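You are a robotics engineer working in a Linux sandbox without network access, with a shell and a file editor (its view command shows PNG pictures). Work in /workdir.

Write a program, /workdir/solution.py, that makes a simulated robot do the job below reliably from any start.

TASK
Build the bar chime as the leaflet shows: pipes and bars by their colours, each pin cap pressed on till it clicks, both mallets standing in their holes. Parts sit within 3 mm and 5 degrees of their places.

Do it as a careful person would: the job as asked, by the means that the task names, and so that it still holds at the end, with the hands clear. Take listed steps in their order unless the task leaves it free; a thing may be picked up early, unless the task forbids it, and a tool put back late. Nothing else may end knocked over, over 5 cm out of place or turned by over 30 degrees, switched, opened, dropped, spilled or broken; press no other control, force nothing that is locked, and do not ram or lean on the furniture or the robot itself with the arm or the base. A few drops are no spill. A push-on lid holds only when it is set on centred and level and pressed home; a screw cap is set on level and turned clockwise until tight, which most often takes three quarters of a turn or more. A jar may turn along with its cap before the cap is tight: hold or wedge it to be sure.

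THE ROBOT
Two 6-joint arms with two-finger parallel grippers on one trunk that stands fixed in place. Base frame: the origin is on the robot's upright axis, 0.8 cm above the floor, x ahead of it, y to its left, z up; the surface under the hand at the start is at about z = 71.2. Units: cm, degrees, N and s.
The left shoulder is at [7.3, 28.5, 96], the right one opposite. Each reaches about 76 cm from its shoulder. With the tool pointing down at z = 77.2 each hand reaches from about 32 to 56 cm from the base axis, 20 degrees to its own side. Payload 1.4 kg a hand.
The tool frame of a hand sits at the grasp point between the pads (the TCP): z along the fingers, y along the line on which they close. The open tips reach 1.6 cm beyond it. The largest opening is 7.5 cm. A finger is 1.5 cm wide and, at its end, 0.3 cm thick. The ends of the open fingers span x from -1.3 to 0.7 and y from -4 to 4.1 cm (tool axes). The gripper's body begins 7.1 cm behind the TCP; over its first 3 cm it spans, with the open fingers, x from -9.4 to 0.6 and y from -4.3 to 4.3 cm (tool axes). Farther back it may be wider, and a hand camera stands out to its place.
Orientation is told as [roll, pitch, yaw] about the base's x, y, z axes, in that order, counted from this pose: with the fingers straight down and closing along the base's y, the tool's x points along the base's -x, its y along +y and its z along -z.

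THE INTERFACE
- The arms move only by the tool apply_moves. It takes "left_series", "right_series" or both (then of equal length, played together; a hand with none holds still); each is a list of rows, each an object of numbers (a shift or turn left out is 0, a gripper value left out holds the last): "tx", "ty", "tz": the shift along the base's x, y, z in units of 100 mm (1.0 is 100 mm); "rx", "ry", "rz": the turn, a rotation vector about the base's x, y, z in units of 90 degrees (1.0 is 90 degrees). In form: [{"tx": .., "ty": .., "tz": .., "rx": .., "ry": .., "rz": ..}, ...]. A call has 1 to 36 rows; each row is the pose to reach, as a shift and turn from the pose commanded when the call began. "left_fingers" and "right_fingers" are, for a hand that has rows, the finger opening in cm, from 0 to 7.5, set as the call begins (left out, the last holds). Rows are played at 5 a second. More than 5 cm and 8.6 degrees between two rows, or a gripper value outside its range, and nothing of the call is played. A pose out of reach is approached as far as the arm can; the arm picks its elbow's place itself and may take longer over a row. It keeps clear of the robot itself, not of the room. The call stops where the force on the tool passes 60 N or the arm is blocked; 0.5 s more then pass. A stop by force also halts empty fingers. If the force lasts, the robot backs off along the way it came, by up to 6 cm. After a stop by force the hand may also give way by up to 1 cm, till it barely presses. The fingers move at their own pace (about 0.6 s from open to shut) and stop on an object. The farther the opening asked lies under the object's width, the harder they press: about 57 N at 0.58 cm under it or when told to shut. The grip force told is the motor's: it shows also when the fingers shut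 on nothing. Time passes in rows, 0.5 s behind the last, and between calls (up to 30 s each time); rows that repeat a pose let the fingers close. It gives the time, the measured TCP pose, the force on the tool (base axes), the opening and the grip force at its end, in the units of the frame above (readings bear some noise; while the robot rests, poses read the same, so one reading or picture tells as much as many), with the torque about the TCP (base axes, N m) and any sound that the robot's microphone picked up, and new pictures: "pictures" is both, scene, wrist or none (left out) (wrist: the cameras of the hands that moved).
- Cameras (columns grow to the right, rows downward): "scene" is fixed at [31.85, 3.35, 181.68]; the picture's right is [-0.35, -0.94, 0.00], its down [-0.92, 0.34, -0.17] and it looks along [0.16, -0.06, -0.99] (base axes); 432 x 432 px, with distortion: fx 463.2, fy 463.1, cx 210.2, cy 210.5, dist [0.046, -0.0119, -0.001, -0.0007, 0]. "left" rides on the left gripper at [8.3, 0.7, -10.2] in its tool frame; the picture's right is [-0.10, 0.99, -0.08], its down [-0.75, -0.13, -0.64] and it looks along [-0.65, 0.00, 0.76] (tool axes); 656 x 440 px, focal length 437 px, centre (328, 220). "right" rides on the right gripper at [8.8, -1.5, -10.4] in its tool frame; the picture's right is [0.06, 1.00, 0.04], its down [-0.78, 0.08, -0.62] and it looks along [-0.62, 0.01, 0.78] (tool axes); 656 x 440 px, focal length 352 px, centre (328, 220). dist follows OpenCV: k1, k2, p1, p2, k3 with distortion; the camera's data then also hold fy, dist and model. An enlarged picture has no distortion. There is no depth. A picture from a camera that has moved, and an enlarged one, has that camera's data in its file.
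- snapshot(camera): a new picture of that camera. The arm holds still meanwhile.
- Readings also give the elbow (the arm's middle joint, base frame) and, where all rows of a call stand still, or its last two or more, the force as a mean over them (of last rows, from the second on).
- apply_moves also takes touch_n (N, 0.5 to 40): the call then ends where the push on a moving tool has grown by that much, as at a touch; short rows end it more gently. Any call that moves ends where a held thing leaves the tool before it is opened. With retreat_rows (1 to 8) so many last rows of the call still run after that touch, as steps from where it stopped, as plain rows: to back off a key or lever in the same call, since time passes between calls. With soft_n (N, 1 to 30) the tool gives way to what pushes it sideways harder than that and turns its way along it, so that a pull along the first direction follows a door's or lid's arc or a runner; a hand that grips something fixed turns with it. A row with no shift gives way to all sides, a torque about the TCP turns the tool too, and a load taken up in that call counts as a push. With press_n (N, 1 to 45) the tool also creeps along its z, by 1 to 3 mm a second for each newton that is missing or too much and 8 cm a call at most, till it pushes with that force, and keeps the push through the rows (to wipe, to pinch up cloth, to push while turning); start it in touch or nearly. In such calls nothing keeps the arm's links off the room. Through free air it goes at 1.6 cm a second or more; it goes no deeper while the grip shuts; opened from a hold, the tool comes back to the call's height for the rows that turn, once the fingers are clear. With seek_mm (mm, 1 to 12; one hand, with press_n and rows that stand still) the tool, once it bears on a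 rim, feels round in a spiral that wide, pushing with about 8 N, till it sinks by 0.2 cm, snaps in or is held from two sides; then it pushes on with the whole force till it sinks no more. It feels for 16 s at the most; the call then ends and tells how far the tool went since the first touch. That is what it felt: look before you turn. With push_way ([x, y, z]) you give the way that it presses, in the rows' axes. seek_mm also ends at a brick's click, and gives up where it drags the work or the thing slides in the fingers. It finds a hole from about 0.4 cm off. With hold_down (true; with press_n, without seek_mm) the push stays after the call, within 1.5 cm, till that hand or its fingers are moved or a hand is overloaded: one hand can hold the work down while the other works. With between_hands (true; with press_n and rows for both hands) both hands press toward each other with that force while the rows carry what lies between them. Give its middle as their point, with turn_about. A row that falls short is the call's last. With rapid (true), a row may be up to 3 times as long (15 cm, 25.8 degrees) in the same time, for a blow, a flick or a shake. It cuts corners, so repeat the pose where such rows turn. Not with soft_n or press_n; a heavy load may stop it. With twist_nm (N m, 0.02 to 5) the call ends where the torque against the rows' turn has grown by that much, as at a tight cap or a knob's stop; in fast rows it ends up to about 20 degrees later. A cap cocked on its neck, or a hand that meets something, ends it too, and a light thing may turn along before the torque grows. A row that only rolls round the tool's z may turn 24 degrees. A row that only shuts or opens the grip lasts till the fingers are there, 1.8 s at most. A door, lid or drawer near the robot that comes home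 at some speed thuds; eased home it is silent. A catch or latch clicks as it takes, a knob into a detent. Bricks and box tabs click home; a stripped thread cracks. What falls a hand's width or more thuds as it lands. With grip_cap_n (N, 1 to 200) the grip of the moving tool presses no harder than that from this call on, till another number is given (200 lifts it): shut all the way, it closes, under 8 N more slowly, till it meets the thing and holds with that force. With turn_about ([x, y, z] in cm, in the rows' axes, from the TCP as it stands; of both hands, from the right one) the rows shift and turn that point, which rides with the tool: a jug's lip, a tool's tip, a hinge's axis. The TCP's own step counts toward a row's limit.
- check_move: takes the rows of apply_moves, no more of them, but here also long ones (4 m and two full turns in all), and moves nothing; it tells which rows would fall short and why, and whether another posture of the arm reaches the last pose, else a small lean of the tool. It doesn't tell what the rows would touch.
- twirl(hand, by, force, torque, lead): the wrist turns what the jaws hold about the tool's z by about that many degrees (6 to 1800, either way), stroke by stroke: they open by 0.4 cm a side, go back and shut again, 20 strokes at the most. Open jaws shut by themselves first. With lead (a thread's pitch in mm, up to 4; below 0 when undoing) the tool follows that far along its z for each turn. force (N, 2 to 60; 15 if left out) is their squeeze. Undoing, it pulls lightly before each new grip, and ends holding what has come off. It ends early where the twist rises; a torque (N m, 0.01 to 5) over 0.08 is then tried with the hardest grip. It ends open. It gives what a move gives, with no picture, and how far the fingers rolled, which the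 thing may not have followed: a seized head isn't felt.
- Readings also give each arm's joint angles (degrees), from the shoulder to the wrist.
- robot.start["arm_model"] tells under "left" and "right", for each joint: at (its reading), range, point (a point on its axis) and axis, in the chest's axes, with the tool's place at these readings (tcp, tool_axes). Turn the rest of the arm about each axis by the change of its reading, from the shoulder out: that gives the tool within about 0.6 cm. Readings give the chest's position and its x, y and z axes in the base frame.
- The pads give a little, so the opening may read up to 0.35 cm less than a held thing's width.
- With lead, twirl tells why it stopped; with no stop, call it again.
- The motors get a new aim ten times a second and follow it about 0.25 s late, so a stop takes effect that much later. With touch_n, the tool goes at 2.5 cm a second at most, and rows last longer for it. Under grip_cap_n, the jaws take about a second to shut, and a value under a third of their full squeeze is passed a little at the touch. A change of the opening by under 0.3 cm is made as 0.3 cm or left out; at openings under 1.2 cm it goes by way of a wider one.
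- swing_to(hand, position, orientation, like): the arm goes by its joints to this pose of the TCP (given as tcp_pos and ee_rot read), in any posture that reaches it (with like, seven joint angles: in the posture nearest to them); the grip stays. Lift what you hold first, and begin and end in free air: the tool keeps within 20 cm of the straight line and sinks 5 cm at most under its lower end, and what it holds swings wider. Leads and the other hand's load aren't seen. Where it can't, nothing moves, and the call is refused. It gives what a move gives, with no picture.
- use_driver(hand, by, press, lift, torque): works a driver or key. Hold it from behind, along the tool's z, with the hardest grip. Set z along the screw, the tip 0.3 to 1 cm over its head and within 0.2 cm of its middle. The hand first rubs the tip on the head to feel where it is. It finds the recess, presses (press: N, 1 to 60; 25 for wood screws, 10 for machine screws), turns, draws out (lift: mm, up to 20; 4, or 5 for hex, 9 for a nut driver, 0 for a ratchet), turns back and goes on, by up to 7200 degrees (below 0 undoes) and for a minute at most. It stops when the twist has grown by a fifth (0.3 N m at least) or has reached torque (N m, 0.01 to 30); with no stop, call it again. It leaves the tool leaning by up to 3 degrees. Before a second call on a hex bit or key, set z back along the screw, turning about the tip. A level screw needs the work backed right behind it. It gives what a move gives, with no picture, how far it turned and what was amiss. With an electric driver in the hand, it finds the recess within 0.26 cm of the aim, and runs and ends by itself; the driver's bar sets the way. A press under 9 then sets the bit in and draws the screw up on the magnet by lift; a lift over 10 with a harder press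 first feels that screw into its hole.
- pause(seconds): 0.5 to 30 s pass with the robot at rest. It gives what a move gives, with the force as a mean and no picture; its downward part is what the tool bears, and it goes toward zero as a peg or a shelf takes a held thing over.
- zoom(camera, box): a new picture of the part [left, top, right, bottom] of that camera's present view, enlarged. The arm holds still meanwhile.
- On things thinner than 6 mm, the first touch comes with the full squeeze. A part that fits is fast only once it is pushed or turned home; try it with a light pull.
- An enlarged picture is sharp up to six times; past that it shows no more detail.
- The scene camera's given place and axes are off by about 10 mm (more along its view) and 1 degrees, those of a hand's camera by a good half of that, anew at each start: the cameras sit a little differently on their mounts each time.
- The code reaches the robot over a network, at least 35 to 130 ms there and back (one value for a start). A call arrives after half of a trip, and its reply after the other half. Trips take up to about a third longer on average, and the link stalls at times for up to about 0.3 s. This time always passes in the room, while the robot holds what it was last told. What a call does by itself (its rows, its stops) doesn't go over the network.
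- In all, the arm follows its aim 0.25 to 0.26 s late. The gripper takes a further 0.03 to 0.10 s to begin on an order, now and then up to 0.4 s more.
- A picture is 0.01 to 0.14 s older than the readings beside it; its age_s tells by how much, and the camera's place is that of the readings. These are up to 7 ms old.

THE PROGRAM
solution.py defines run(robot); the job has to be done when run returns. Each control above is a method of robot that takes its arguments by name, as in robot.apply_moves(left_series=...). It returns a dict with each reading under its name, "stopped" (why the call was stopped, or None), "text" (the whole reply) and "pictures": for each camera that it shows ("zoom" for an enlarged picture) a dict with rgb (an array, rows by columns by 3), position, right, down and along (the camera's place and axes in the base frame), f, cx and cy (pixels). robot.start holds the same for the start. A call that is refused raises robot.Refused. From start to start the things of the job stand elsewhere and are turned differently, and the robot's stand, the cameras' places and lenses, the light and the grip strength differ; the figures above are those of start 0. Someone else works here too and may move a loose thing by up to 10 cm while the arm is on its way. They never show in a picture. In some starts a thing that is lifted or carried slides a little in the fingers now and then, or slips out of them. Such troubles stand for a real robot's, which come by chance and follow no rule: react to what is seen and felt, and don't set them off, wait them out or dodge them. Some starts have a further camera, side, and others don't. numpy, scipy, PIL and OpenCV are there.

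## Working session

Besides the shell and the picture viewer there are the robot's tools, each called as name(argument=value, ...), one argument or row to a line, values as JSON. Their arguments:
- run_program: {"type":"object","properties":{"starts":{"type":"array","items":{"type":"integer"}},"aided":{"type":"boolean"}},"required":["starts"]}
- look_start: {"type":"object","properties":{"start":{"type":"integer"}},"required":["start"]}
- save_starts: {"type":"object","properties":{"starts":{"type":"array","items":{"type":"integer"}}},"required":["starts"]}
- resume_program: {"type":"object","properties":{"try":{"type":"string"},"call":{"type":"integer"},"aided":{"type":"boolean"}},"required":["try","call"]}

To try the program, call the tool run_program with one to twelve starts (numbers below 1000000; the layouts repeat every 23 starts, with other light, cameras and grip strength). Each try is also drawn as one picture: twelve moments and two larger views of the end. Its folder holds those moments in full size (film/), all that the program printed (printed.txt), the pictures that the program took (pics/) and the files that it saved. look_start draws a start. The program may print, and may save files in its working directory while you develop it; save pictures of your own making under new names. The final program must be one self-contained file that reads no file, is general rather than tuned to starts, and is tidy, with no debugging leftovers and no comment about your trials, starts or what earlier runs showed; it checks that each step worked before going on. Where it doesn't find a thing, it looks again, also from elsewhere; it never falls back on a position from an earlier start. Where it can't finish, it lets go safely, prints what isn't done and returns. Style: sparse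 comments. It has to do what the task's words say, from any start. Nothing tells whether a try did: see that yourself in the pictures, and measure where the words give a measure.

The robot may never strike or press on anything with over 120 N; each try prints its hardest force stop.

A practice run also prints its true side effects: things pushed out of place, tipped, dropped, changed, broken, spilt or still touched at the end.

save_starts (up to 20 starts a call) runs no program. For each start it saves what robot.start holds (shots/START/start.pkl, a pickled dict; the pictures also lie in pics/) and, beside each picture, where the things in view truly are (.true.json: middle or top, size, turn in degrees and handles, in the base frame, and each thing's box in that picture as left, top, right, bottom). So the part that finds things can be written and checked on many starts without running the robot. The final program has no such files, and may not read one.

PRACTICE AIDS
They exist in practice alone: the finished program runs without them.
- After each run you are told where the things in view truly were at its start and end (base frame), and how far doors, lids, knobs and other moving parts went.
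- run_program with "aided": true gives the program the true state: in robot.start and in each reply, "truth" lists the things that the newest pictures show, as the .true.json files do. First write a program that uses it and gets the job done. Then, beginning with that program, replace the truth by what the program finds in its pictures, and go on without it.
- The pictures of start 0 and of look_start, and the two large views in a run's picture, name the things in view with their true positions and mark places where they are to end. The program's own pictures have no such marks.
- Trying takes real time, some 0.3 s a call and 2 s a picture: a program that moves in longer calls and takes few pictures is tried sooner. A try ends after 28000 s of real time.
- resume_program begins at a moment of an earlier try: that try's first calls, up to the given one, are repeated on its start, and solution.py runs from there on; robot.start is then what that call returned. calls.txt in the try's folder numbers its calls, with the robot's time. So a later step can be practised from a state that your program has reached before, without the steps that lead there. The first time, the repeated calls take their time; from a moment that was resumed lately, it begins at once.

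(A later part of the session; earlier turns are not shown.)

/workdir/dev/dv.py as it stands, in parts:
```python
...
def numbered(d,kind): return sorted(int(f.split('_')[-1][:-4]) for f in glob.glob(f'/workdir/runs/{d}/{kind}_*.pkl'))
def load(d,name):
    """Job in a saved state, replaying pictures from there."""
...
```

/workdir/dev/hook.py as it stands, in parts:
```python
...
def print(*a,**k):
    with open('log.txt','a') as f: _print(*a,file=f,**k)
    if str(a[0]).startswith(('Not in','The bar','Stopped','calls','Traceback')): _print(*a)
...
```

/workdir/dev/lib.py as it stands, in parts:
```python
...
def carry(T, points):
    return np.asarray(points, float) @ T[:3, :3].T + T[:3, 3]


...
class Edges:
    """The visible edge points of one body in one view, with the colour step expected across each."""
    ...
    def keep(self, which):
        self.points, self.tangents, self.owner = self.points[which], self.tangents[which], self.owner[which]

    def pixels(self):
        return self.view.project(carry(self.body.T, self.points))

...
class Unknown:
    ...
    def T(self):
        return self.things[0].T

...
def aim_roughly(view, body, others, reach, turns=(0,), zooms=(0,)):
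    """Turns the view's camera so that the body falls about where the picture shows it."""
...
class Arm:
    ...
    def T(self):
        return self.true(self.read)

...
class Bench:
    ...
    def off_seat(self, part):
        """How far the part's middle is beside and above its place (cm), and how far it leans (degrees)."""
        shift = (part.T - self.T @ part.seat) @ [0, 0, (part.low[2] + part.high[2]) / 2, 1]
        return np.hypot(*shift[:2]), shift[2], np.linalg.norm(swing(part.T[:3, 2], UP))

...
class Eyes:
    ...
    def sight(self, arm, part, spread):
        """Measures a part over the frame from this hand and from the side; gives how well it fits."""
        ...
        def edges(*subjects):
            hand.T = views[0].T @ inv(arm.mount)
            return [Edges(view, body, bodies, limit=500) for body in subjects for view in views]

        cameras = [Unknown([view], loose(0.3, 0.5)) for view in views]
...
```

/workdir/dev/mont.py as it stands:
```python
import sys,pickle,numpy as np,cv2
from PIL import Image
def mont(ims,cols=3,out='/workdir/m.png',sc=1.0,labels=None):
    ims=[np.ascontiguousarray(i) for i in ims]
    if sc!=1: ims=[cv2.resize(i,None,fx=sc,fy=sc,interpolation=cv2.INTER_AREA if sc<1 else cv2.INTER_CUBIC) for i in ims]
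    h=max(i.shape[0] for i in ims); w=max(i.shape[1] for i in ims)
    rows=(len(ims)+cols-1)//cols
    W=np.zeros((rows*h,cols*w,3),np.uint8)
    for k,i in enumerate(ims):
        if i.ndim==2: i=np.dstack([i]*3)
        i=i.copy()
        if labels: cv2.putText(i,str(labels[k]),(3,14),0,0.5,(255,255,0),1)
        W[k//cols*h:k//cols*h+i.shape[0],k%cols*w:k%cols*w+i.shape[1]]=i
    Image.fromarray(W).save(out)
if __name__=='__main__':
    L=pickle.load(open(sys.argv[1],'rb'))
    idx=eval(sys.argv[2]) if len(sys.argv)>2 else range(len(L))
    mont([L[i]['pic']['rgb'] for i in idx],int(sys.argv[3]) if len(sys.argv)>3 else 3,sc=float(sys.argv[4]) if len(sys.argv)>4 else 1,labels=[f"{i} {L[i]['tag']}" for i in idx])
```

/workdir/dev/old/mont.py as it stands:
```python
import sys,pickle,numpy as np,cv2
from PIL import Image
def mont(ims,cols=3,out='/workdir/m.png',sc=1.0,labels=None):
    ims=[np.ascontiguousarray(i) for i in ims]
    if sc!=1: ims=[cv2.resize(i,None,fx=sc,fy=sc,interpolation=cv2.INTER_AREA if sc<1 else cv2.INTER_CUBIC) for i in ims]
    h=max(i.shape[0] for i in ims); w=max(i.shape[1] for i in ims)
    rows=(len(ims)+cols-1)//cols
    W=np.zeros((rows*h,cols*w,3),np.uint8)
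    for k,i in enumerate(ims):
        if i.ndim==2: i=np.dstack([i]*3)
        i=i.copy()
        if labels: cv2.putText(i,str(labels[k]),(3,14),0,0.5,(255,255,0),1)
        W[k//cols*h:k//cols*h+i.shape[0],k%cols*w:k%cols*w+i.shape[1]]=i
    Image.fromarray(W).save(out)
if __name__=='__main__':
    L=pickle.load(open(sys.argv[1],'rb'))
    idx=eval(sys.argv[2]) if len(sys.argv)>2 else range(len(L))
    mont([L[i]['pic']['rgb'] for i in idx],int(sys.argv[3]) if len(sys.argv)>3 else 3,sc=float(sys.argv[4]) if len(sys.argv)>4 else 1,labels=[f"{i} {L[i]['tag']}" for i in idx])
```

```bash
cd /workdir; sed -n 60,514p src/1_vis.py
```

```text
def offset(A, B):
    """The step that nudges B onto A."""
    return np.r_[A[:3, 3] - B[:3, 3], rotvec(A[:3, :3] @ B[:3, :3].T)]


def raised(T, height):
    lifted = T.copy()
    lifted[..., 2, 3] += height
    return lifted


def swing(a, b):
    """The smallest turn (a rotation vector in degrees) from direction a to direction b."""
    axis = np.cross(a, b)
    return unit(axis + [1e-9, 0, 0]) * np.degrees(np.arctan2(np.linalg.norm(axis), np.dot(a, b)))


def spun(T, angle):
    return T @ pose(R=turn((0, 0, angle)))


# ---------------------------------------------------------------- pictures

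class View:
    """A picture with its camera; T is the camera's pose (right, down, along)."""

    def __init__(self, picture):
        self.rgb = np.asarray(picture["rgb"], np.float32)
        u, _, v = np.linalg.svd(np.array([picture[k] for k in ("right", "down", "along")], float).T)
        self.told = pose(picture["position"], u @ v)
        self.T = self.told
        self.f = float(picture["f"])
        self.centre = np.array([picture["cx"], picture["cy"]], float) - 0.5
        self.size = np.array(self.rgb.shape[1::-1])
        self.tint, self.gain = 0j, 1.0
        if picture.get("dist") is not None:
            lens = np.array([[self.f, 0, self.centre[0]], [0, self.f, self.centre[1]], [0, 0, 1]])
            raw = lens.copy()
            raw[1, 1] = picture.get("fy", self.f)
            self.rgb = cv2.undistort(self.rgb, raw, np.array(picture["dist"], float), None, lens)

    def project(self, points):
        q = (np.asarray(points, float) - self.T[:3, 3]) @ self.T[:3, :3]
        return q[..., :2] / np.maximum(q[..., 2:], 1e-3) * self.f + self.centre

    def rays(self, pixels):
        x = (np.asarray(pixels, float) - self.centre) / self.f
        return unit(np.concatenate([x, np.ones_like(x[..., :1])], -1) @ self.T[:3, :3].T)

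    def on_level(self, pixels, z):
        d = self.rays(pixels)
        return self.T[:3, 3] + d * (z - self.T[2, 3]) / d[..., 2:]

    def shifted(self, T, shift):
        """T moved so that it shows so many pixels farther on, on its level rather than up or down."""
        eye, ray, weights = self.T[:3, 3], self.rays(self.project(T[:3, 3]) + shift), np.array([1, 1, 10])
        return pose(eye + ray * ((T[:3, 3] - eye) @ (weights * ray)) / (ray @ (weights * ray)), T[:3, :3])

    def inside(self, pixels, margin=3):
        return ((pixels > margin) & (pixels < self.size - 1 - margin)).all(-1)

    def slope(self, corner, cells, shrink):
        """The direction of the colour change in a shrunk window of the picture (3 along x, 3 along y)."""
        window = cv2.warpAffine(self.rgb, np.c_[np.eye(2), -corner], tuple(cells * shrink),
                                flags=cv2.INTER_NEAREST, borderMode=cv2.BORDER_REPLICATE)
        small = cv2.resize(window, tuple(cells), interpolation=cv2.INTER_AREA)
        light = np.log(cv2.GaussianBlur(small, (0, 0), 0.8) + DIM)
        g = np.concatenate([cv2.Sobel(light, -1, 1, 0), cv2.Sobel(light, -1, 0, 1)], 2) / 8
        return g / (np.linalg.norm(g, axis=2, keepdims=True) + 0.04)

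    def scale(self, point):
        """Pixels per cm at this point."""
        return self.f / max((point - self.T[:3, 3]) @ self.T[:3, 2], 1.0)

    def sample(self, pixels):
        grid = np.asarray(pixels, np.float32)
        flat = grid.reshape(len(grid), -1, 2)
        out = cv2.remap(self.rgb, flat[..., 0], flat[..., 1], cv2.INTER_LINEAR, borderMode=cv2.BORDER_REPLICATE)
        return out.reshape(grid.shape[:-1] + (3,))

    def tint_at(self, pixels):
        """The mean colour at these pixels, without the picture's own cast."""
        return np.mean(chroma(self.sample(np.atleast_2d(pixels)))) - self.tint

    def sharpen(self, tiles):
        """Enlarges the picture and lays enlarged tiles into it, matched to its colours."""
        gain = tiles[0].f / self.f
        coarse = cv2.resize(self.rgb, None, fx=gain, fy=gain, interpolation=cv2.INTER_LINEAR)
        self.rgb, self.f, self.centre = coarse.copy(), tiles[0].f, (self.centre + 0.5) * gain - 0.5
        self.size = np.array(coarse.shape[1::-1])
        for tile in tiles:
            k = self.f / tile.f
            laid = cv2.warpAffine(np.dstack([tile.rgb, np.ones_like(tile.rgb[..., 0])]),
                                  np.c_[k * np.eye(2), self.centre - k * tile.centre], tuple(self.size))
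            covered = laid[..., 3] > 0.99
            fine = laid[covered, :3]
            self.rgb[covered] = fine * np.median((coarse[covered] + 1) / (fine + 1), axis=0)


def chroma(rgb):
    """Colour without brightness, as a complex number whose angle is the hue."""
    light = np.asarray(rgb, np.float32) + DIM
    return np.log(light + light.mean(-1, keepdims=True) / 2) @ (1.225 * np.exp(2j * np.pi * np.arange(3) / 3))


def hue_gap(tint, rgb):
    return np.abs(np.angle(tint * np.conj(chroma(rgb))))


def grain(rgb, floor):
    """The way the edges run at each pixel, as a complex number with twice the angle of their normal."""
    light = np.log(cv2.GaussianBlur(rgb, (0, 0), 0.7) + DIM)
    slope = (cv2.Sobel(light, -1, 1, 0) + 1j * cv2.Sobel(light, -1, 0, 1)) / 8
    return np.mean(slope ** 2, axis=2) / (np.mean(abs(slope) ** 2, axis=2) + floor ** 2)


# ---------------------------------------------------------------- shapes

class Solid:
    """A convex shape in its body's axes, held as planes for ray casting; gleam brightens it as the body tips over."""

    rounding = gleam = 0.0

    def __init__(self, corners, colour, drawn=True):
        self.corners = np.asarray(corners, float)
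        self.colour = np.array(colour, float)
        self.drawn = drawn
        self.planes = np.unique(ConvexHull(self.corners).equations.round(6), axis=0)
        self.middle = (self.corners.min(0) + self.corners.max(0)) / 2
        self.half = self.corners.max(0) - self.middle
        self.radius = np.linalg.norm(self.corners - self.middle, axis=1).max()

    def faces(self, eye, points):
        """Which points of its surface are not hidden by the shape itself."""
        front = self.planes[self.planes[:, :3] @ eye + self.planes[:, 3] > 0]
        return (points @ front[:, :3].T + front[:, 3] > -0.04).any(1)

    def hit(self, eye, rays):
        """Distance along each ray (inf where it misses) and the normal there."""
        slope = rays @ self.planes[:, :3].T
        slope[np.abs(slope) < 1e-9] = 1e-9
        t = -(self.planes[:, :3] @ eye + self.planes[:, 3]) / slope
        entry = np.where(slope < 0, t, -np.inf)
        near, far = entry.max(1), np.where(slope > 0, t, np.inf).min(1)
        return np.where((near < far) & (near > 0), near, np.inf), self.planes[entry.argmax(1), :3]


def line_samples(a, b, step):
    n = int(np.clip(np.linalg.norm(b - a) / step, 1, 40))
    return a + np.outer((np.arange(n) + 0.5) / n, b - a), np.tile(unit(b - a), (n, 1))


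def ring_samples(centre, u, v, step):
    n = int(np.clip(2 * np.pi * np.linalg.norm(u) / step, 10, 60))
    a = np.arange(n)[:, None] * 2 * np.pi / n
    return centre + np.cos(a) * u + np.sin(a) * v, unit(np.cos(a) * v - np.sin(a) * u)


class Block(Solid):
    """A six-sided shape, its corners ordered by x, then y, then z."""

    def outline(self, eye, step):
        return [line_samples(self.corners[i], self.corners[i | bit], step)
                for i in range(8) for bit in (1, 2, 4) if not i & bit]


class Box(Block):
    def __init__(self, x, y, length, width, bottom, top, colour, drawn=True):
        super().__init__([(x + i * length / 2, y + j * width / 2, z)
                          for i in (-1, 1) for j in (-1, 1) for z in (bottom, top)], colour, drawn)


class Round(Solid):
    """An upright cylinder or cone stump; a very flat one stands for a hole or a mark."""

    def __init__(self, x, y, radius, bottom, top, colour, top_radius=None):
        self.ends = [(np.array([x, y, bottom]), radius), (np.array([x, y, top]), top_radius or radius)]
        self.rounding = radius
        a = np.arange(24) * np.pi / 12
        ring = np.c_[np.cos(a), np.sin(a), 0 * a]
        super().__init__(np.vstack([c + r * ring for c, r in self.ends]), colour)

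    def outline(self, eye, step):
        (low, r0), (high, r1) = self.ends
        rings = [ring_samples(c, np.array([r, 0, 0]), np.array([0, r, 0]), step) for c, r in self.ends]
        if high[2] - low[2] < 0.04:
            return rings[1:]
        e = eye - low
        ratio = (r0 + (r1 - r0) * e[2] / (high[2] - low[2])) / max(np.hypot(e[0], e[1]), 1e-6)
        if abs(ratio) < 1:
            for side in (-1, 1):
                a = np.arctan2(e[1], e[0]) + side * np.arccos(ratio)
                out = np.array([np.cos(a), np.sin(a), 0])
                rings.append(line_samples(low + r0 * out, high + r1 * out, step))
        return rings


class Ball:
    drawn, gleam = True, 0.0

    def __init__(self, z, radius, colour):
        self.middle, self.radius, self.colour = np.array([0, 0, z]), radius, np.array(colour, float)
        self.half, self.rounding = np.full(3, radius), radius

    def faces(self, eye, points):
        return np.ones(len(points), bool)

    def hit(self, eye, rays):
        along = rays @ (self.middle - eye)
        gap = along ** 2 - np.sum((self.middle - eye) ** 2) + self.radius ** 2
        t = along - np.sqrt(np.maximum(gap, 0))
        return np.where((gap > 0) & (t > 0), t, np.inf), unit(eye + t[:, None] * rays - self.middle)

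    def outline(self, eye, step):
        d = eye - self.middle
        k = min(self.radius ** 2 / (d @ d), 0.99)
        u = unit(np.cross(d, [0.3, 0.9, 0.1])) * self.radius * np.sqrt(1 - k)
        return [ring_samples(self.middle + k * d, u, np.cross(unit(d), u), step)]


class Body:
    def __init__(self, solids, T=None):
        self.solids, self.T = solids, T
        self.low = np.min([s.middle - s.half for s in solids], axis=0)
        self.high = np.max([s.middle + s.half for s in solids], axis=0)

    def gaps(self, centres, radii, most):
        """How far each of these spheres stays from the body, counted up to most."""
        local = carry(inv(self.T), centres.reshape(-1, 3))
        radii = np.broadcast_to(radii, centres.shape[:-1]).ravel()
        gaps, near = np.full(len(local), float(most)), np.arange(len(local))
        for k in (2, 1, 0):
            along = local[near, k]
            near = near[np.maximum(self.low[k] - along, along - self.high[k]) < radii[near] + most]
        local, radii = local[near], radii[near]
        for solid in self.solids if len(near) else ():
            if solid.half[2] > 0.02:
                x, y, z = (np.abs(local - solid.middle) - solid.half).T
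                level = beyond(x + solid.rounding, y + solid.rounding) - solid.rounding
                gaps[near] = np.minimum(gaps[near], beyond(level, z) - radii)
        return gaps.reshape(centres.shape[:-1])


def beyond(a, b):
    """The signed distance from a corner, given the distances from its two sides."""
    return np.where((a > 0) & (b > 0), np.sqrt(a * a + b * b), np.maximum(a, b))


def cast(view, pixels, bodies):
    """What each pixel shows: distance, id of the solid and its rough colour."""
    rays = view.rays(pixels)
    depth, owner = np.full(len(rays), np.inf), np.zeros(len(rays), np.int64)
    colour = np.tile(np.array(BACKDROP, float), (len(rays), 1))
    for body in bodies:
        eye, local = carry(inv(body.T), view.T[:3, 3]), rays @ body.T[:3, :3]
        for solid in body.solids:
            d = solid.middle - eye
            near = np.flatnonzero(d @ d - (local @ d) ** 2 < solid.radius ** 2)
            if len(near):
                t, normal = solid.hit(eye, local[near])
                first = t < depth[near]
                k = near[first]
                depth[k], owner[k] = t[first], id(solid)
                light = 0.55 + 0.45 * np.maximum(normal[first] @ body.T[2, :3], 0)
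                colour[k] = np.outer(light + solid.gleam * (1 - abs(body.T[2, 2])), solid.colour)
    return depth, owner, colour


class Edges:
    """The visible edge points of one body in one view, with the colour step expected across each."""

    def __init__(self, view, body, others, spacing=5.0, limit=900):
        self.view, self.body = view, body
        eye = carry(inv(body.T), view.T[:3, 3])
        points, tangents, owner = [], [], []
        for solid in body.solids:
            if solid.drawn:
                p, t = map(np.vstack, zip(*solid.outline(eye, spacing * np.linalg.norm(solid.middle - eye) / view.f)))
                front = solid.faces(eye, p)
                points.append(p[front])
                tangents.append(t[front])
                owner.append(np.full(front.sum(), id(solid)))
        self.points, self.tangents, self.owner = np.vstack(points), np.vstack(tangents), np.concatenate(owner)
        self.keep(view.inside(self.pixels()))
        pixels, normals = self.pixels(), self.normals()
        bodies = [body] + [b for b in others if b is not body]
        n = len(pixels)
        depth, owner, colour = cast(view, np.vstack([pixels - 1.6 * normals, pixels + 1.6 * normals]), bodies)
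        depth, owner, colour = depth.reshape(2, n), owner.reshape(2, n), colour.reshape(2, n, 3)
        distance = np.linalg.norm(self.points - eye, axis=1)
        slack = 0.05 + 7 * distance / view.f
        step = np.log(colour[1] + DIM) - np.log(colour[0] + DIM)
        own = owner == self.owner
        size = np.linalg.norm(step, axis=1)
        grey = (owner[0] != owner[1]) & (size < 1.5) & (abs(chroma(colour)) < 0.12).all(0)
        chosen = np.flatnonzero(own.any(0) & (own | (depth > distance - slack)).all(0) & (grey | (size > 0.1)))
        chosen = chosen[np.linspace(0, len(chosen) - 1, min(limit, len(chosen))).astype(int)]
        self.keep(chosen)
        self.step, self.grey = unit(step[chosen]), grey[chosen]
        hued = (abs(chroma(colour[1]) - chroma(colour[0])) > 0.45) & (colour.max(2) > 50).all(0)
        self.stress = np.eye(3) - 0.25 * hued[chosen, None, None]  # between two hues, shadows count for little

    def keep(self, which):
        self.points, self.tangents, self.owner = self.points[which], self.tangents[which], self.owner[which]

    def pixels(self):
        return self.view.project(carry(self.body.T, self.points))

    def normals(self):
        ahead = self.view.project(carry(self.body.T, self.points + 0.01 * self.tangents)) - self.pixels()
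        return unit(ahead[:, ::-1] * [1, -1])

    def match(self, reach):
        """Looks along each normal for the edge; sets normal, found (pixels) and weight (0 where none)."""
        pixels, self.normal = self.pixels(), self.normals()
        self.found, self.weight = pixels, np.zeros(len(pixels))
        if not len(pixels):
            return
        k = np.arange(-int(reach) - 3, int(reach) + 4)
        grid = pixels[:, None] + k[:, None] * self.normal[:, None]
        side = (self.normal[:, ::-1] * [1, -1])[:, None]
        profile = sum(self.view.sample(grid + s * side) for s in (-2, -1, 0, 1, 2)) / 5
        slope = (profile[:, 3:-1] - profile[:, 1:-3]) + 0.5 * (profile[:, 4:] - profile[:, :-4])
        step = np.log(profile[:, 4:] + DIM) - np.log(profile[:, :-4] + DIM)
        size, contrast = np.linalg.norm(slope, axis=2), np.linalg.norm(step, axis=2) * self.view.gain
        agree = np.sum(unit(step @ self.stress) * unit(self.step[:, None] @ self.stress), axis=2)
        agree[self.grey] = np.maximum(agree[self.grey], 0.6)  # grey on grey may be lighter or darker
        score = (contrast / (contrast + 0.15) * np.clip((agree + 0.1) / 0.8, 0, 1) * (contrast > 0.07))[:, 1:-1]
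        a, b, c = size[:, :-2], size[:, 1:-1], size[:, 2:]
        score = score * ((b >= a) & (b > c))
        best = (score * np.exp(-0.7 * (k[3:-3] / reach) ** 2)).argmax(1)
        row = np.arange(len(best))
        a, b, c = a[row, best], b[row, best], c[row, best]
        shift = k[3:-3][best] + np.clip(0.5 * (c - a) / np.maximum(2 * b - a - c, 1e-6), -0.5, 0.5)
        self.found, self.weight = pixels + shift[:, None] * self.normal, score[row, best]

    def errors(self):
        return np.sum((self.pixels() - self.found) * self.normal, axis=1)

    def support(self, within=1.5, which=...):
        borne_out = ((self.weight > 0.25) & (np.abs(self.errors()) < within))[which]
        return float(borne_out.mean()) if len(borne_out) else 0.0

    def gradients(self):
        """The points in the base frame, and how each one's error changes as it moves."""
        points, view = carry(self.body.T, self.points), self.view
        q = (points - view.T[:3, 3]) @ view.T[:3, :3]
        g = np.c_[self.normal, -np.sum(self.normal * q[:, :2], axis=1) / q[:, 2]] * view.f / q[:, 2:]
        return points, g @ view.T[:3, :3].T

    def expected_slopes(self):
        normals = self.normals()
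        return np.c_[normals[:, :1] * self.step, normals[:, 1:] * self.step].astype(np.float32)

    def agreement(self, poses, shrink):
        """How well the edges agree with the picture for each of these poses of the body."""
        pixels = self.view.project(self.points @ poses[:, :3, :3].swapaxes(1, 2) + poses[:, None, :3, 3])
        cells = self.view.size // shrink
        x, y = np.moveaxis(((pixels + 0.5) // shrink).clip(0, cells - 1).astype(int), -1, 0)
        along = np.einsum("pnc,nc->pn", self.view.slope(np.zeros(2), cells, shrink)[y, x], self.expected_slopes())
        return np.sum(np.maximum(along, 0) ** 2, axis=1)

    def best_shift(self, reach, shrink):
        """The picture shift (pixels) at which the edges agree best with the picture, and how well."""
        n = int(np.ceil(reach / shrink))
        pixels = self.pixels()
        shown = self.view.inside(pixels, 0)
        if not shown.any():
            return np.zeros(2), 0.0
        corner = np.floor(pixels[shown].min(0)) - (n + 2) * shrink
        cells = ((pixels[shown] - corner + 0.5) // shrink).astype(int)
        slope = self.view.slope(corner, cells.max(0) + n + 3, shrink)
        score = np.zeros((2 * n + 1, 2 * n + 1), np.float32)
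        for (x, y), w in zip(cells, self.expected_slopes()[shown]):
            score += np.maximum(slope[y - n:y + n + 1, x - n:x + n + 1] @ w, 0) ** 2
        y, x = np.unravel_index(score.argmax(), score.shape) if score.any() else (n, n)
        return shrink * np.array([x - n, y - n], float), float(score.max()) / len(pixels)

    def best_run(self, field, reach):
        """The picture shift at which the most edge runs with the field's grain, and how much of it (cm)."""
        pixels, n = self.pixels(), int(reach)
        lengths = 7.5 / np.exp(-cdist(pixels, pixels) ** 2 / 18).sum(1) / self.view.scale(self.body.T[:3, 3])
        field, score = np.pad(field, n), np.zeros((2 * n + 1, 2 * n + 1))
        for (x, y), way, length in zip(pixels.round().astype(int), (self.normals() @ [1, -1j]) ** 2, lengths):
            score += length * ((field[y:y + 2 * n + 1, x:x + 2 * n + 1] * way).real - 0.1)
        y, x = np.unravel_index(score.argmax(), score.shape)
        return np.array([x - n, y - n], float), score.max()


def support(edge_sets):
    """The share of the expected edge points that the pictures bear out, and their number."""
    count = sum(len(e.points) for e in edge_sets)
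    return sum(e.support() * len(e.points) for e in edge_sets) / max(count, 1), count


class Unknown:
    """A pose to be fitted, shared by some bodies or views; spread is its covariance beforehand."""

    def __init__(self, things, spread):
        self.things, self.prior, self.firmness = things, things[0].T, np.linalg.inv(spread)
        if getattr(things[0], "is_round", False):  # its spin doesn't show, so it is held
            self.firmness[3:, 3:] += 100 * np.outer(self.prior[:3, 2], self.prior[:3, 2])

    @property
    def T(self):
        return self.things[0].T

    def put(self, T):
        for thing in self.things:
            thing.T = T

    def effect(self, edges, points, slopes):
        sign = (edges.body in self.things) - (edges.view in self.things)
        return sign * np.c_[slopes, np.radians(np.cross(points - self.T[:3, 3], slopes))]


def refine(unknowns, make_edges, reaches):
    """Moves bodies and views till the edges fit; gives the last edges."""
    firmness = block_diag(*[u.firmness for u in unknowns])
    for reach in reaches:
        edge_sets = make_edges()
        for edges in edge_sets:
            edges.match(reach)
        for _ in range(3):
            H, g = firmness, firmness @ np.concatenate([offset(u.T, u.prior) for u in unknowns])
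            for edges in edge_sets:
                points, slopes = edges.gradients()
                J, e = np.hstack([u.effect(edges, points, slopes) for u in unknowns]), edges.errors()
                w = edges.weight / (1 + (e / (0.4 + reach / 4)) ** 2) / (0.5 + reach / 4) ** 2
                H, g = H + J.T @ (J * w[:, None]), g + J.T @ (w * e)
            for u, step in zip(unknowns, np.linalg.solve(H, -g).reshape(-1, 6)):
                u.put(nudged(u.T, step))
    return edge_sets


def loose(shift, angle):
    """A pose covariance from standard deviations in cm and degrees."""
    return np.diag(np.r_[np.ones(3) * shift, np.ones(3) * angle] ** 2)


def aim_roughly(view, body, others, reach, turns=(0,), zooms=(0,)):
    """Turns the view's camera so that the body falls about where the picture shows it."""
    edges, start = Edges(view, body, others, limit=300), view.T
    if len(edges.points) < 20:
        return
    distance = np.linalg.norm(carry(body.T, edges.points).mean(0) - start[:3, 3])
    tries = []
    for angle in turns:
        for zoom in zooms:
            view.T = nudged(start, np.r_[start[:3, 2] * zoom * distance, start[:3, 2] * angle])
            shift, score = edges.best_shift(reach, 3)
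            middle = edges.pixels().mean(0)
            tries.append((score, nudged(view.T, np.r_[0, 0, 0, swing(view.rays(middle + shift), view.rays(middle))])))
    view.T = max(tries, key=lambda t: t[0])[1]
```

```bash
cd /workdir/dev; python - <<'E'
from dv import *
ims=[np.array(Image.open(f'/workdir/runs/040_start100/o{n}.jpg')) for n in (588,593,623)]
mont(ims,1,sc=1)
E
sed -n 60,225p ../src/2_kit.py
```

```text
def find_frame(view):
    """The frame's rough pose: a drawing of it from above is matched against the flattened picture."""
    cell = 0.3
    xs, ys = np.meshgrid(np.arange(-24, 25) * cell, np.arange(-51, 52) * cell, indexing="ij")
    above = View(dict(rgb=np.zeros((1, 1, 3)), position=(0, 0, 500), right=(1, 0, 0), down=(0, -1, 0),
                      along=(0, 0, -1), f=500, cx=0, cy=0))
    drawn = [Body(frame_solids(1) + [Box(0, 0, 40, 40, -9, -8, FELT)], pose())]
    pattern = cast(above, above.project(np.c_[xs.ravel(), ys.ravel(), 0 * xs.ravel()]), drawn)[2]

    def tints(rgb):
        light = np.log(cv2.GaussianBlur(rgb.astype(np.float32), (0, 0), 0.8) + DIM)
        return light - 0.6 * light.mean(2, keepdims=True)

    pattern = tints(pattern.reshape(xs.shape + (3,)))
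    steps = np.arange(-190, 191) * cell
    grid = np.stack(np.meshgrid(steps, steps, [0], indexing="ij"), -1)[:, :, 0]
    tries = []
    for yaw in range(-180, 180, 4):
        T = pose((50, 5, ROUGH_DECK_Z), turn((0, 0, yaw)))
        score = cv2.matchTemplate(tints(view.sample(view.project(carry(T, grid)))), pattern, cv2.TM_CCOEFF_NORMED)
        i, j = np.unravel_index(score.argmax(), score.shape)
        tries.append((score[i, j], T @ pose(grid[i + 24, j + 51])))
    return max(tries, key=lambda t: t[0])


def beads(bottom, top, radius):
    """Spheres (x, y, z, radius) along the z axis."""
    return [(0, 0, z, radius) for z in np.linspace(bottom, top, int((top - bottom) / 0.8) + 2)]


class Part(Body):
    """A loose part about the point by which it is gripped; its z is up when it sits in its place.

    width: between the fingers; length: from the origin down to its lower end; bite: how far beyond the TCP
    the origin is held; seat: its place in the frame's axes; entry: how far it sinks from the first touch to there;
    rests: the ways it can lie, each with the origin's height, so many usual ones first; spins: the turns about z
    that change nothing; play: how far it may be off when it is let go in its place.
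    """

    is_round = True
    spins = range(0, 360, 15)
    shifts = (0,)
    tilts = (-45, -35, -25, -12, 0, 10, 18, 25, 32, 39, 45, 52, 60, 70, 90, 125, 140)
    colour = None
    drop = 0.0
    reach = 0.9
    usual = 1
    half_hidden = (0,)

    def __init__(self, name, solids, spheres):
        super().__init__(solids)
        self.name, self.spheres, self.done = name, np.array(spheres), False
        self.foot, self.play = -UP * self.length, hinged(loose(0.3, 3), UP * self.length)
        choices = list(itertools.product(self.tilts, self.shifts, self.bites))
        self.grips = np.array([pose((shift, 0, 0), facing(0, tilt)) @ pose((0, 0, -bite))
                               for tilt, shift, bite in choices])
        self.grip_costs = np.array([min(abs(tilt - 15) / 32, 1.8) ** 2 + max(abs(shift) / 6, 1.8 * abs(shift) - 5.7)
                                    + 8 * (bite - self.bites[0]) for tilt, shift, bite in choices])

    def mouths(self):
        """Where along the frame's x the part meets its hole or pins, and how far it sinks there."""
        return [(0, self.entry)]

    def spun_like(self, T):
        """The present pose, turned about its axis to be nearest to T."""
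        return min((spun(self.T, angle) for angle in self.spins), key=lambda S: np.linalg.norm(offset(S, T)[3:]))

    def variants(self):
        """The poses that look like the present one from afar."""
        return [self.T]


def lying(lean, height, step):
    return [(turn((0, 0, yaw)) @ turn((0, lean, 0)), height) for yaw in range(0, 360, step)]


class Pipe(Part):
    bites = (0.8,)
    drop = 0.6

    def __init__(self, i, s):
        half, self.length, self.width = 0.55 * s, (PIPE_HEIGHTS[i] - 0.55) * s, 2.76 * s
        solids = [Round(0, 0, 1.14 * s, -self.length, -half, (95, 100, 95)),
                  Round(0, 0, 1.39 * s, -half, half, PAINT[i]),
                  Round(0, 0, 1.145 * s, half - 0.005, half + 0.005, WHITE),
                  Round(0, 0, s, half - 0.01, half + 0.01, (80, 80, 85))]
        solids[0].gleam = 1.1
        super().__init__(COLOURS[i] + " pipe", solids, beads(1.1 - self.length, -0.5, 1.4 * s))
        self.colour, self.paint, self.entry = i, PAINT[i], self.length - half
        self.seat = pose((0, (2.5 - i) * PITCH * s, half))
        self.rests = [(np.eye(3), self.length), (turn((180, 0, 0)), half)] + lying(90 - 14 / self.entry, 1.42 * s, 15)
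        self.set_downs = self.rests[:1] + self.rests[2::4]

    def variants(self):
        return [nudged(self.T, [0, 0, 0, 0, 0, yaw]) for yaw in range(0, 360, 15 if abs(self.T[2, 2]) < 0.5 else 360)]


class Bar(Part):
    bites = (1.1, 1.35)
    reach = 2.5
    usual = 45
    half_hidden = (0, -4.5, 4.5)
    is_round = False
    spins = (0, 180)
    tilts = (-38, -25, -12, 0, 10, 18, 25, 32, 39)

    def __init__(self, i, s):
        self.length, self.width, self.span = 0.38 * s, 2.465 * s, BAR_LENGTHS[i] * s
        self.shifts = [0] + [side * x for x in (2, 3.5, 0.33 * self.span, self.span / 2 - 0.8) for side in (-1, 1)]
        solids = [Box(0, 0, self.span, self.width, -self.length, self.length, BAR_PAINT[i])]
        solids += [Round(x * PIN_X[i] * s, 0, 0.36 * s, self.length - 0.005, self.length + 0.005, SHADE)
                   for x in (1, -1)]
        spheres = [(x * (self.span / 2 - 0.3), y * s, 0, self.length)
                   for x in np.linspace(-1, 1, 19) for y in (-0.9, 0, 0.9)]
        super().__init__(COLOURS[i] + " bar", solids, spheres)
        self.colour, self.paint, self.entry = i, BAR_PAINT[i], NEAR_PIN * s
        self.seat = pose((0, (2.5 - i) * PITCH * s, PAD_TOP * s + self.length))
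        flat = lying(0, self.length, 4)[:self.usual]
        self.rests = flat + [(R @ turn((90, 0, 0)), self.width / 2) for R, _ in flat]
        self.set_downs = flat[::9]
        self.pins = np.array([(-PIN_X[i], NEAR_PIN), (PIN_X[i], FAR_PIN)]) * s

    def mouths(self):
        return self.pins

    def variants(self):
        return [raised(self.T, z) @ pose(R=turn((0, lean, 0))) for z in (-0.8, -0.4, 0, 0.3) for lean in (0, -6, 6)]


class Cap(Part):
    bites = (1.15, 1.4)
    pushed = 0

    def __init__(self, s):
        self.length, self.width = 0.9 * s, 1.335 * s
        solids = [Round(0, 0, 0.668 * s, -self.length, 0.21 * s, WHITE),
                  Round(0, 0, 0.668 * s, 0.21 * s, 0.435 * s, WHITE, 0.482 * s),
                  Round(0, 0, 0.33 * s, -self.length - 0.005, -self.length + 0.005, WHITE)]
        super().__init__("pin cap", solids, [(0, 0, -0.23 * s, 0.7 * s)])
        self.seat, self.entry = None, (NEAR_PIN - 0.76 - CAP_GAP) * s
        self.rests = [(np.eye(3), self.length), (turn((180, 0, 0)), 0.435 * s)] + lying(90, 0.668 * s, 10)
        self.set_downs = self.rests[:1] + self.rests[2::6]

    def variants(self):
        x, y, z = carry(self.T, self.spheres[0, :3])
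        return [pose((x, y, z - self.width / 2 + height), R) for R, height in self.rests]


class Mallet(Part):
    bites = (0.5, 0.85)
    tilts = (-25, -12, 0, 10, 20, 30, 40, 50, 60, 70, 80, 90)

    def __init__(self, s):
        self.length, self.width = 16.1 * s, 2.17 * s
        solids = [Round(0, 0, 0.37 * s, -self.length, -1.02 * s, (215, 160, 105)), Ball(0, 1.08 * s, BLACK)]
        super().__init__("mallet", solids, beads(0.4 - self.length, -1, 0.45 * s) + [(0, 0, 0, 1.08 * s)])
        self.seat, self.entry = None, STAND * s
        self.play = hinged(loose((0.06, 0.06, 0.3), 3), UP * (self.length - self.entry / 2))
        self.rests = lying(87.5, 1.08 * s, 4)
        self.set_downs = self.rests[::15]

    def leans(self, upright):
        """The ways it may lean in a socket."""
        foot = pose((0, 0, -self.length))
        return [upright @ foot @ pose(R=turn((x, y, 0))) @ inv(foot)
                for x in np.linspace(-3, 3, 5) for y in np.linspace(-3, 3, 5)]
```

View /workdir/m.png

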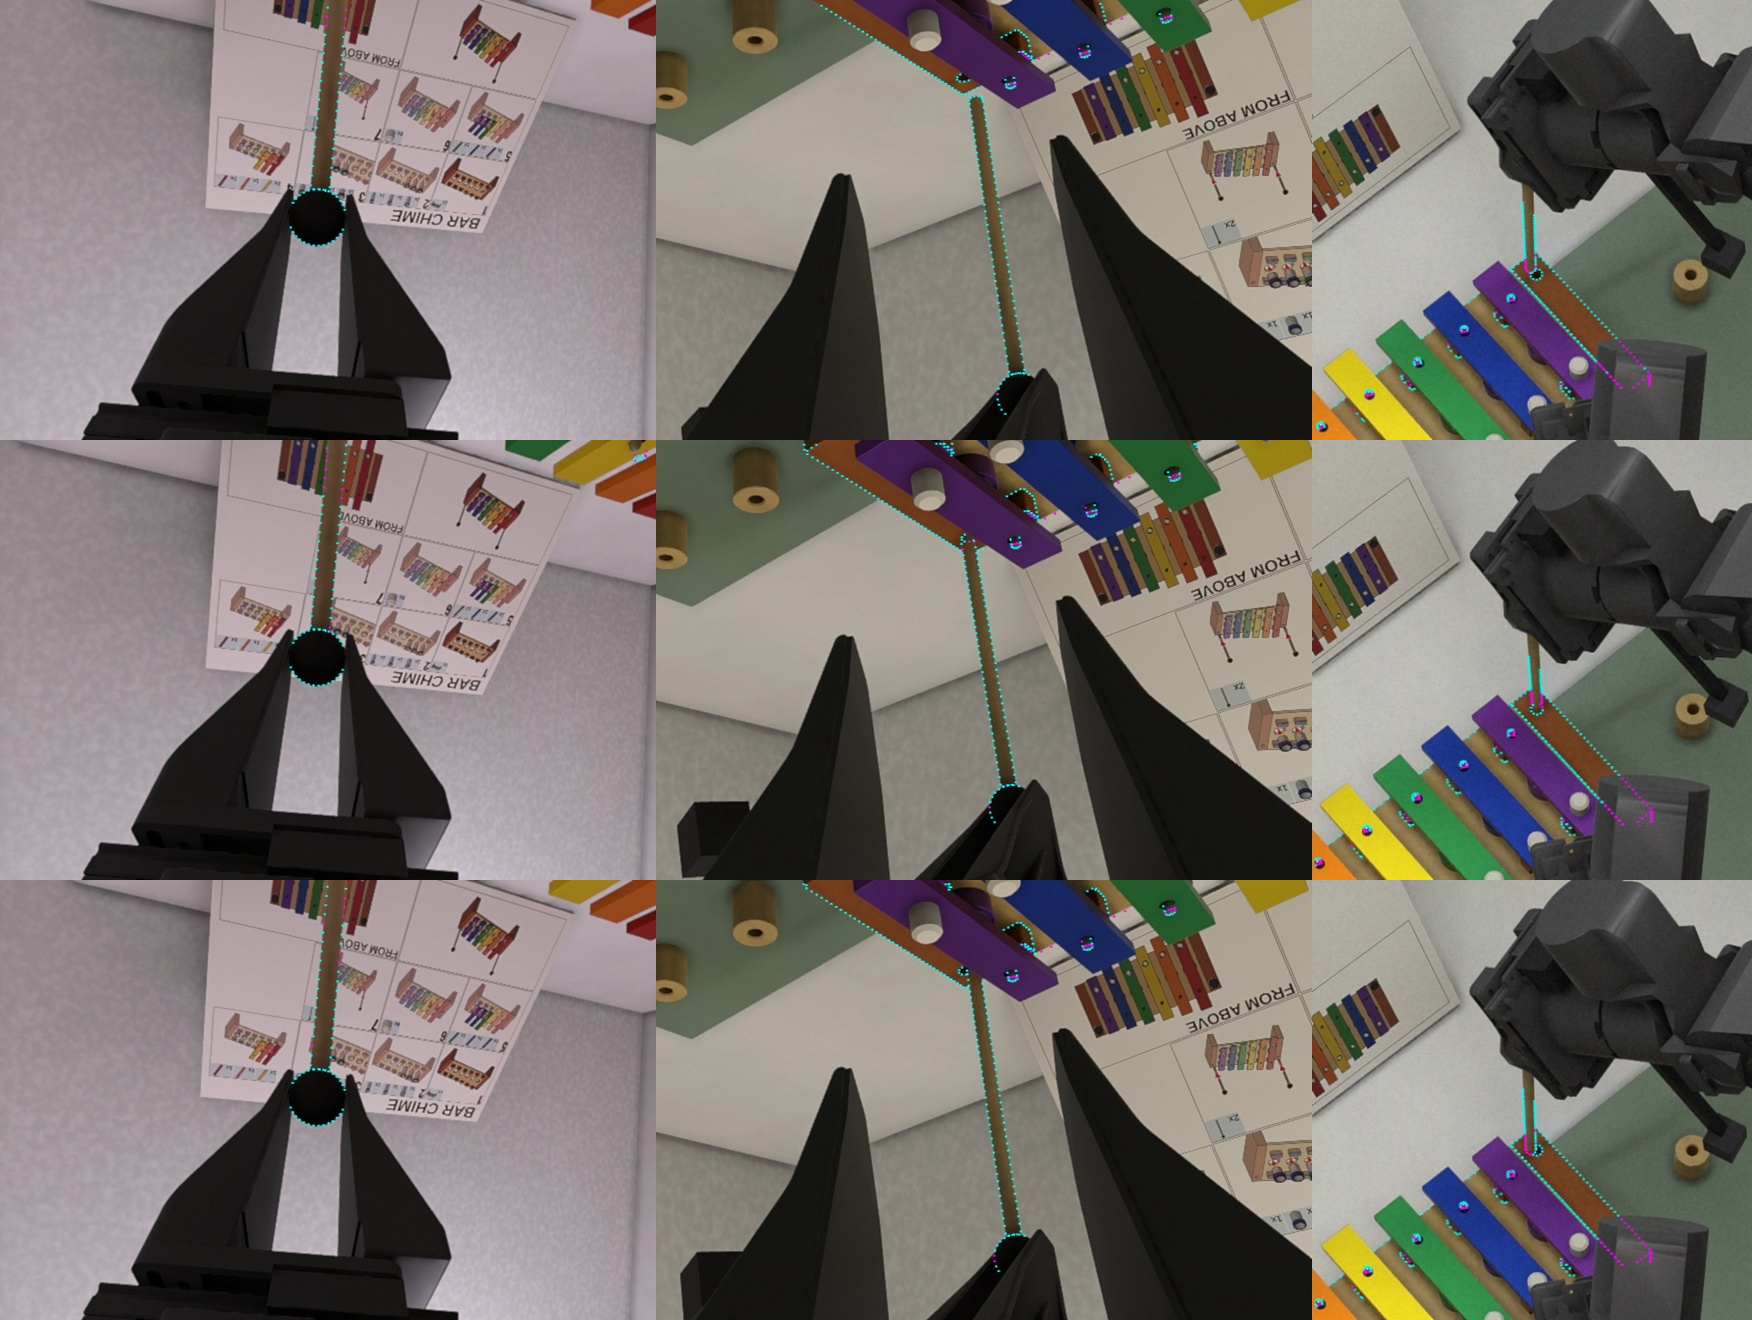

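```bash
cd /workdir/dev; nproc; cat > z1.py <<'E'
from dv import *
from multiprocessing import Pool
def one(a):
    d,n=a
    J,S=load(d,f'si_{n}'); B=J.bench; part=B.parts[S['part']]; arm=J.arms[S['arm']]; J.watching=S['watching']; out=[]
    class Stop(Exception): pass
    def aim(view,body,others,*a):
        E=Edges(view,body,others,limit=500); px=E.pixels(); out.append((len(px),round(float(np.linalg.norm(px.std(0)))) if len(px) else 0))
    def ref(*a): raise Stop
    lib.aim_roughly=aim; lib.refine=ref
    try: J.sight(arm,part,S['args'][1])
    except Stop: pass
    return d,n,part.name.split()[-1],out
if __name__=='__main__':
    A=[(d.split('/')[-1],n) for d in sorted(glob.glob('/workdir/runs/040*')+glob.glob('/workdir/runs/039*')) for n in numbered(d.split('/')[-1],'si')]
    R=Pool(4).map(one,A,20); pickle.dump(R,open('z1.pkl','wb'))
    for kind in ('pipe','bar','cap','mallet'):
        for v in range(3):
            x=np.array([r[3][v] for r in R if r[2]==kind and len(r[3])>v])
            if len(x): print(kind,v,len(x),'n',np.percentile(x[:,0],[0,2,10,30,50,70,90,100]),'spread',np.percentile(x[:,1],[0,2,10,30,50,70,90,100]))
    print([(r[0][-3:],r[1],r[3][0]) for r in R if r[2]=='mallet' and 0<r[3][0][0]<150])
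E
time python z1.py
```

```text
2
pipe 0 218 n [237.   465.26 500.   500.   500.   500.   500.   500.  ] spread [100.   128.36 144.7  173.1  187.   192.   198.   217.  ]
pipe 1 218 n [500. 500. 500. 500. 500. 500. 500. 500.] spread [151.   154.34 162.   177.   182.   189.   198.   208.  ]
bar 0 216 n [161. 297. 371. 500. 500. 500. 500. 500.] spread [128.  135.3 144.5 154.5 165.5 174.  186.  198. ]
bar 1 216 n [263.  304.2 370.  500.  500.  500.  500.  500. ] spread [118. 126. 130. 133. 136. 139. 152. 171.]
cap 0 198 n [133.   179.22 240.4  299.   342.5  383.9  428.9  500.  ] spread [122.  151.  171.7 188.  197.5 210.  227.3 260. ]
cap 1 198 n [ 30.    60.98 102.7  149.   188.   232.9  305.9  500.  ] spread [ 35.    97.08 152.4  175.   187.   198.   209.   250.  ]
mallet 0 266 n [  0.    0.    0.    0.    0.   33.5  68.  361. ] spread [  0.    0.    0.    0.    0.   34.5  59.5 180. ]
mallet 1 266 n [ 52.   70.9 118.5 135.  154.  189.  325.  388. ] spread [ 39.   43.3  94.5 106.  118.  132.  138.  165. ]
mallet 2 266 n [ 37.   40.1  83.5 139.  173.  218.  239.  315. ] spread [ 50.   54.   66.5  87.   98.  106.  117.  130. ]
[('102', 535, (23, 36)), ('102', 545, (24, 35)), ('102', 555, (12, 5)), ('102', 562, (50, 47)), ('102', 576, (25, 14)), ('102', 581, (43, 32)), ('102', 585, (63, 49)), ('102', 594, (63, 49)), ('102', 607, (52, 41)), ('103', 522, (24, 23)), ('103', 531, (38, 40)), ('103', 541, (42, 45)), ('103', 551, (40, 43)), ('103', 561, (39, 42)), ('103', 571, (41, 44)), ('103', 581, (47, 46)), ('103', 588, (96, 122)), ('103', 698, (5, 5)), ('103', 711, (86, 116)), ('t94', 672, (49, 43)), ('t94', 686, (67, 37)), ('t94', 691, (80, 51)), ('t94', 695, (102, 66)), ('t94', 704, (116, 75)), ('t94', 714, (110, 73)), ('t94', 727, (52, 38)), ('t95', 543, (6, 5)), ('t95', 550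, (49, 44)), ('t95', 582, (19, 14)), ('t95', 592, (19, 14)), ('t95', 602, (20, 14)), ('t95', 612, (17, 13)), ('t95', 622, (26, 23)), ('t95', 635, (52, 40)), ('t96', 659, (45, 76)), ('t96', 686, (13, 7)), ('t96', 695, (29, 28)), ('t96', 705, (48, 50)), ('t96', 712, (136, 134)), ('t96', 718, (46, 84)), ('t97', 595, (11, 5)), ('t97', 602, (45, 49)), ('t97', 681, (123, 127)), ('t97', 730, (117, 120)), ('t97', 736, (52, 55)), ('t98', 576, (5, 6)), ('t98', 580, (38, 40)), ('t98', 589, (59, 55)), ('t98', 599, (70, 63)), ('t98', 609, (69, 59)), ('t98', 619, (44, 50)), ('t98', 629, (61, 54)), ('t98', 639, (63, 55)), ('t98', 649, (64, 54)), ('t98', 659, (63, 55)), ('t98', 669, (71, 64)), ('t98', 679, (71, 64)), ('t98', 689, (58, 56)), ('t98', 699, (19, 35)), ('t98', 709, (60, 54)), ('t98', 716, (125, 134)), ('t98', 776, (115, 180)), ('t99', 685, (52, 49)), ('t99', 795, (52, 48)), ('100', 544, (12, 6)), ('100', 554, (12, 6)), ('100', 564, (12, 6)), ('100', 571, (52, 57)), ('100', 590, (12, 5)), ('100', 600, (12, 5)), ('100', 610, (12, 5)), ('100', 640, (12, 5)), ('100', 650, (13, 7)), ('100', 690, (13, 7)), ('100', 714, (13, 9)), ('100', 718, (33, 27)), ('100', 727, (52, 47)), ('100', 737, (56, 47)), ('100', 744, (109, 109)), ('100', 750, (56, 60)), ('101', 562, (14, 16)), ('101', 571, (30, 45)), ('101', 578, (45, 43)), ('101', 592, (9, 14)), ('101', 597, (29, 20)), ('101', 601, (42, 34)), ('101', 610, (69, 55)), ('101', 620, (42, 34)), ('101', 630, (62, 52)), ('101', 640, (48, 40)), ('101', 650, (48, 39)), ('101', 660, (26, 23)), ('101', 670, (55, 45)), ('101', 680, (69, 55)), ('101', 690, (62, 52)), ('101', 700, (44, 36)), ('101', 710, (52, 41)), ('101', 723, (52, 47)), ('117', 640, (43, 42)), ('117', 654, (1, 0)), ('117', 659, (24, 15)), ('117', 663, (26, 14)), ('117', 667, (34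, 24)), ('117', 676, (50, 37)), ('117', 683, (130, 133)), ('117', 689, (60, 50)), ('120', 668, (40, 40)), ('120', 721, (86, 85)), ('120', 727, (53, 75))]
real	3m2.913s
user	5m47.885s
sys	0m9.001s
```

```bash
cd /workdir/dev; cat ed.py; cp -r ../src src_040; python - <<'E'
from ed import *
import inspect
s=open('/workdir/src/6_eyes.py').read()
a='''            return [Edges(view, body, bodies, limit=500) for body in subjects for view in views]
'''
b='''            found = [Edges(view, body, bodies, limit=500) for body in subjects for view in views]
            if len(found[-len(views)].points) < FEWEST:  # a mere speck of the frame is easily mistaken
                found[-len(views)].keep([])
            return found
'''
assert a in s
open('lib.py','w').write(''.join(open(f).read() if '6_' not in f else s.replace(a,b) for f in sorted(__import__('glob').glob('/workdir/src/*.py')))+'\nFEWEST=0\n')
E
cat > z2.py <<'E'
from dv import *
from multiprocessing import Pool
def one(r):
    d,n=r[:2]; out=[]
    for few in (0,1000):
        lib.FEWEST=few
        J,S=load(d,f'si_{n}'); B=J.bench; part=B.parts[S['part']]; arm=J.arms[S['arm']]; J.watching=S['watching']
        cnt=[0]
        def aim(*a):
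            cnt[0]+=1
            if cnt[0]>1 or not few: aim_roughly(*a)
        lib.aim_roughly=aim
        sh=J.sight(arm,part,S['args'][1]); pt=S['args'][0]; foot=carry(part.T,part.foot)-pt; ax=part.T[:3,2]
        out.append((sh,foot,(foot-ax*min(foot[2],0)/2)[:2],np.degrees(ax[:2]),B.off_seat(part)[0]))
    return r,out
if __name__=='__main__':
    R=[r for r in pickle.load(open('z1.pkl','rb')) if r[2]=='mallet' and 0<r[3][0][0]<150]
    O=Pool(2).map(one,R,4); pickle.dump(O,open('z2.pkl','wb'))
    for lo,hi in ((1,20),(20,35),(35,55),(55,80),(80,150)):
        X=[o for r,o in O if lo<=r[3][0][0]<hi and o[0][1][2]<-.5]
        print(lo,hi,len(X),*[('share',np.mean([o[k][0] for o in X]).round(3),'mid',np.percentile([np.linalg.norm(o[k][2]) for o in X],[50,90,100])) for k in (0,1)],'dlean',np.percentile([np.linalg.norm(o[0][3]-o[1][3]) for o in X],[50,90,100]))
E
time python z2.py
```

```text
def sub(f,a,b,n=1):
    f='/workdir/'+f; s=open(f).read(); assert s.count(a)>=1,(f,a); open(f,'w').write(s.replace(a,b,n))
def between(f,a,b,new):
    f='/workdir/'+f; s=open(f).read(); i=s.index(a); j=s.index(b,i+1) if b else len(s); open(f,'w').write(s[:i]+new+s[j:])
1 20 21 ('share', np.float64(0.91), 'mid', array([0.09, 0.7 , 0.73])) ('share', np.float64(0.907), 'mid', array([0.07, 0.22, 0.29])) dlean [0.3  1.35 1.55]
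20 35 13 ('share', np.float64(0.919), 'mid', array([0.07, 0.11, 0.12])) ('share', np.float64(0.915), 'mid', array([0.08, 0.11, 0.14])) dlean [0.19 0.36 0.46]
35 55 36 ('share', np.float64(0.926), 'mid', array([0.07, 0.08, 0.2 ])) ('share', np.float64(0.925), 'mid', array([0.06, 0.09, 0.37])) dlean [0.08 0.31 1.5 ]
55 80 21 ('share', np.float64(0.898), 'mid', array([0.08, 0.29, 0.8 ])) ('share', np.float64(0.909), 'mid', array([0.06, 0.19, 0.58])) dlean [0.28 1.73 6.66]
80 150 14 ('share', np.float64(0.946), 'mid', array([0.08, 0.1 , 0.12])) ('share', np.float64(0.948), 'mid', array([0.08, 0.11, 0.12])) dlean [0.12 0.47 0.55]
real	2m20.328s
user	4m28.117s
sys	0m3.144s
```

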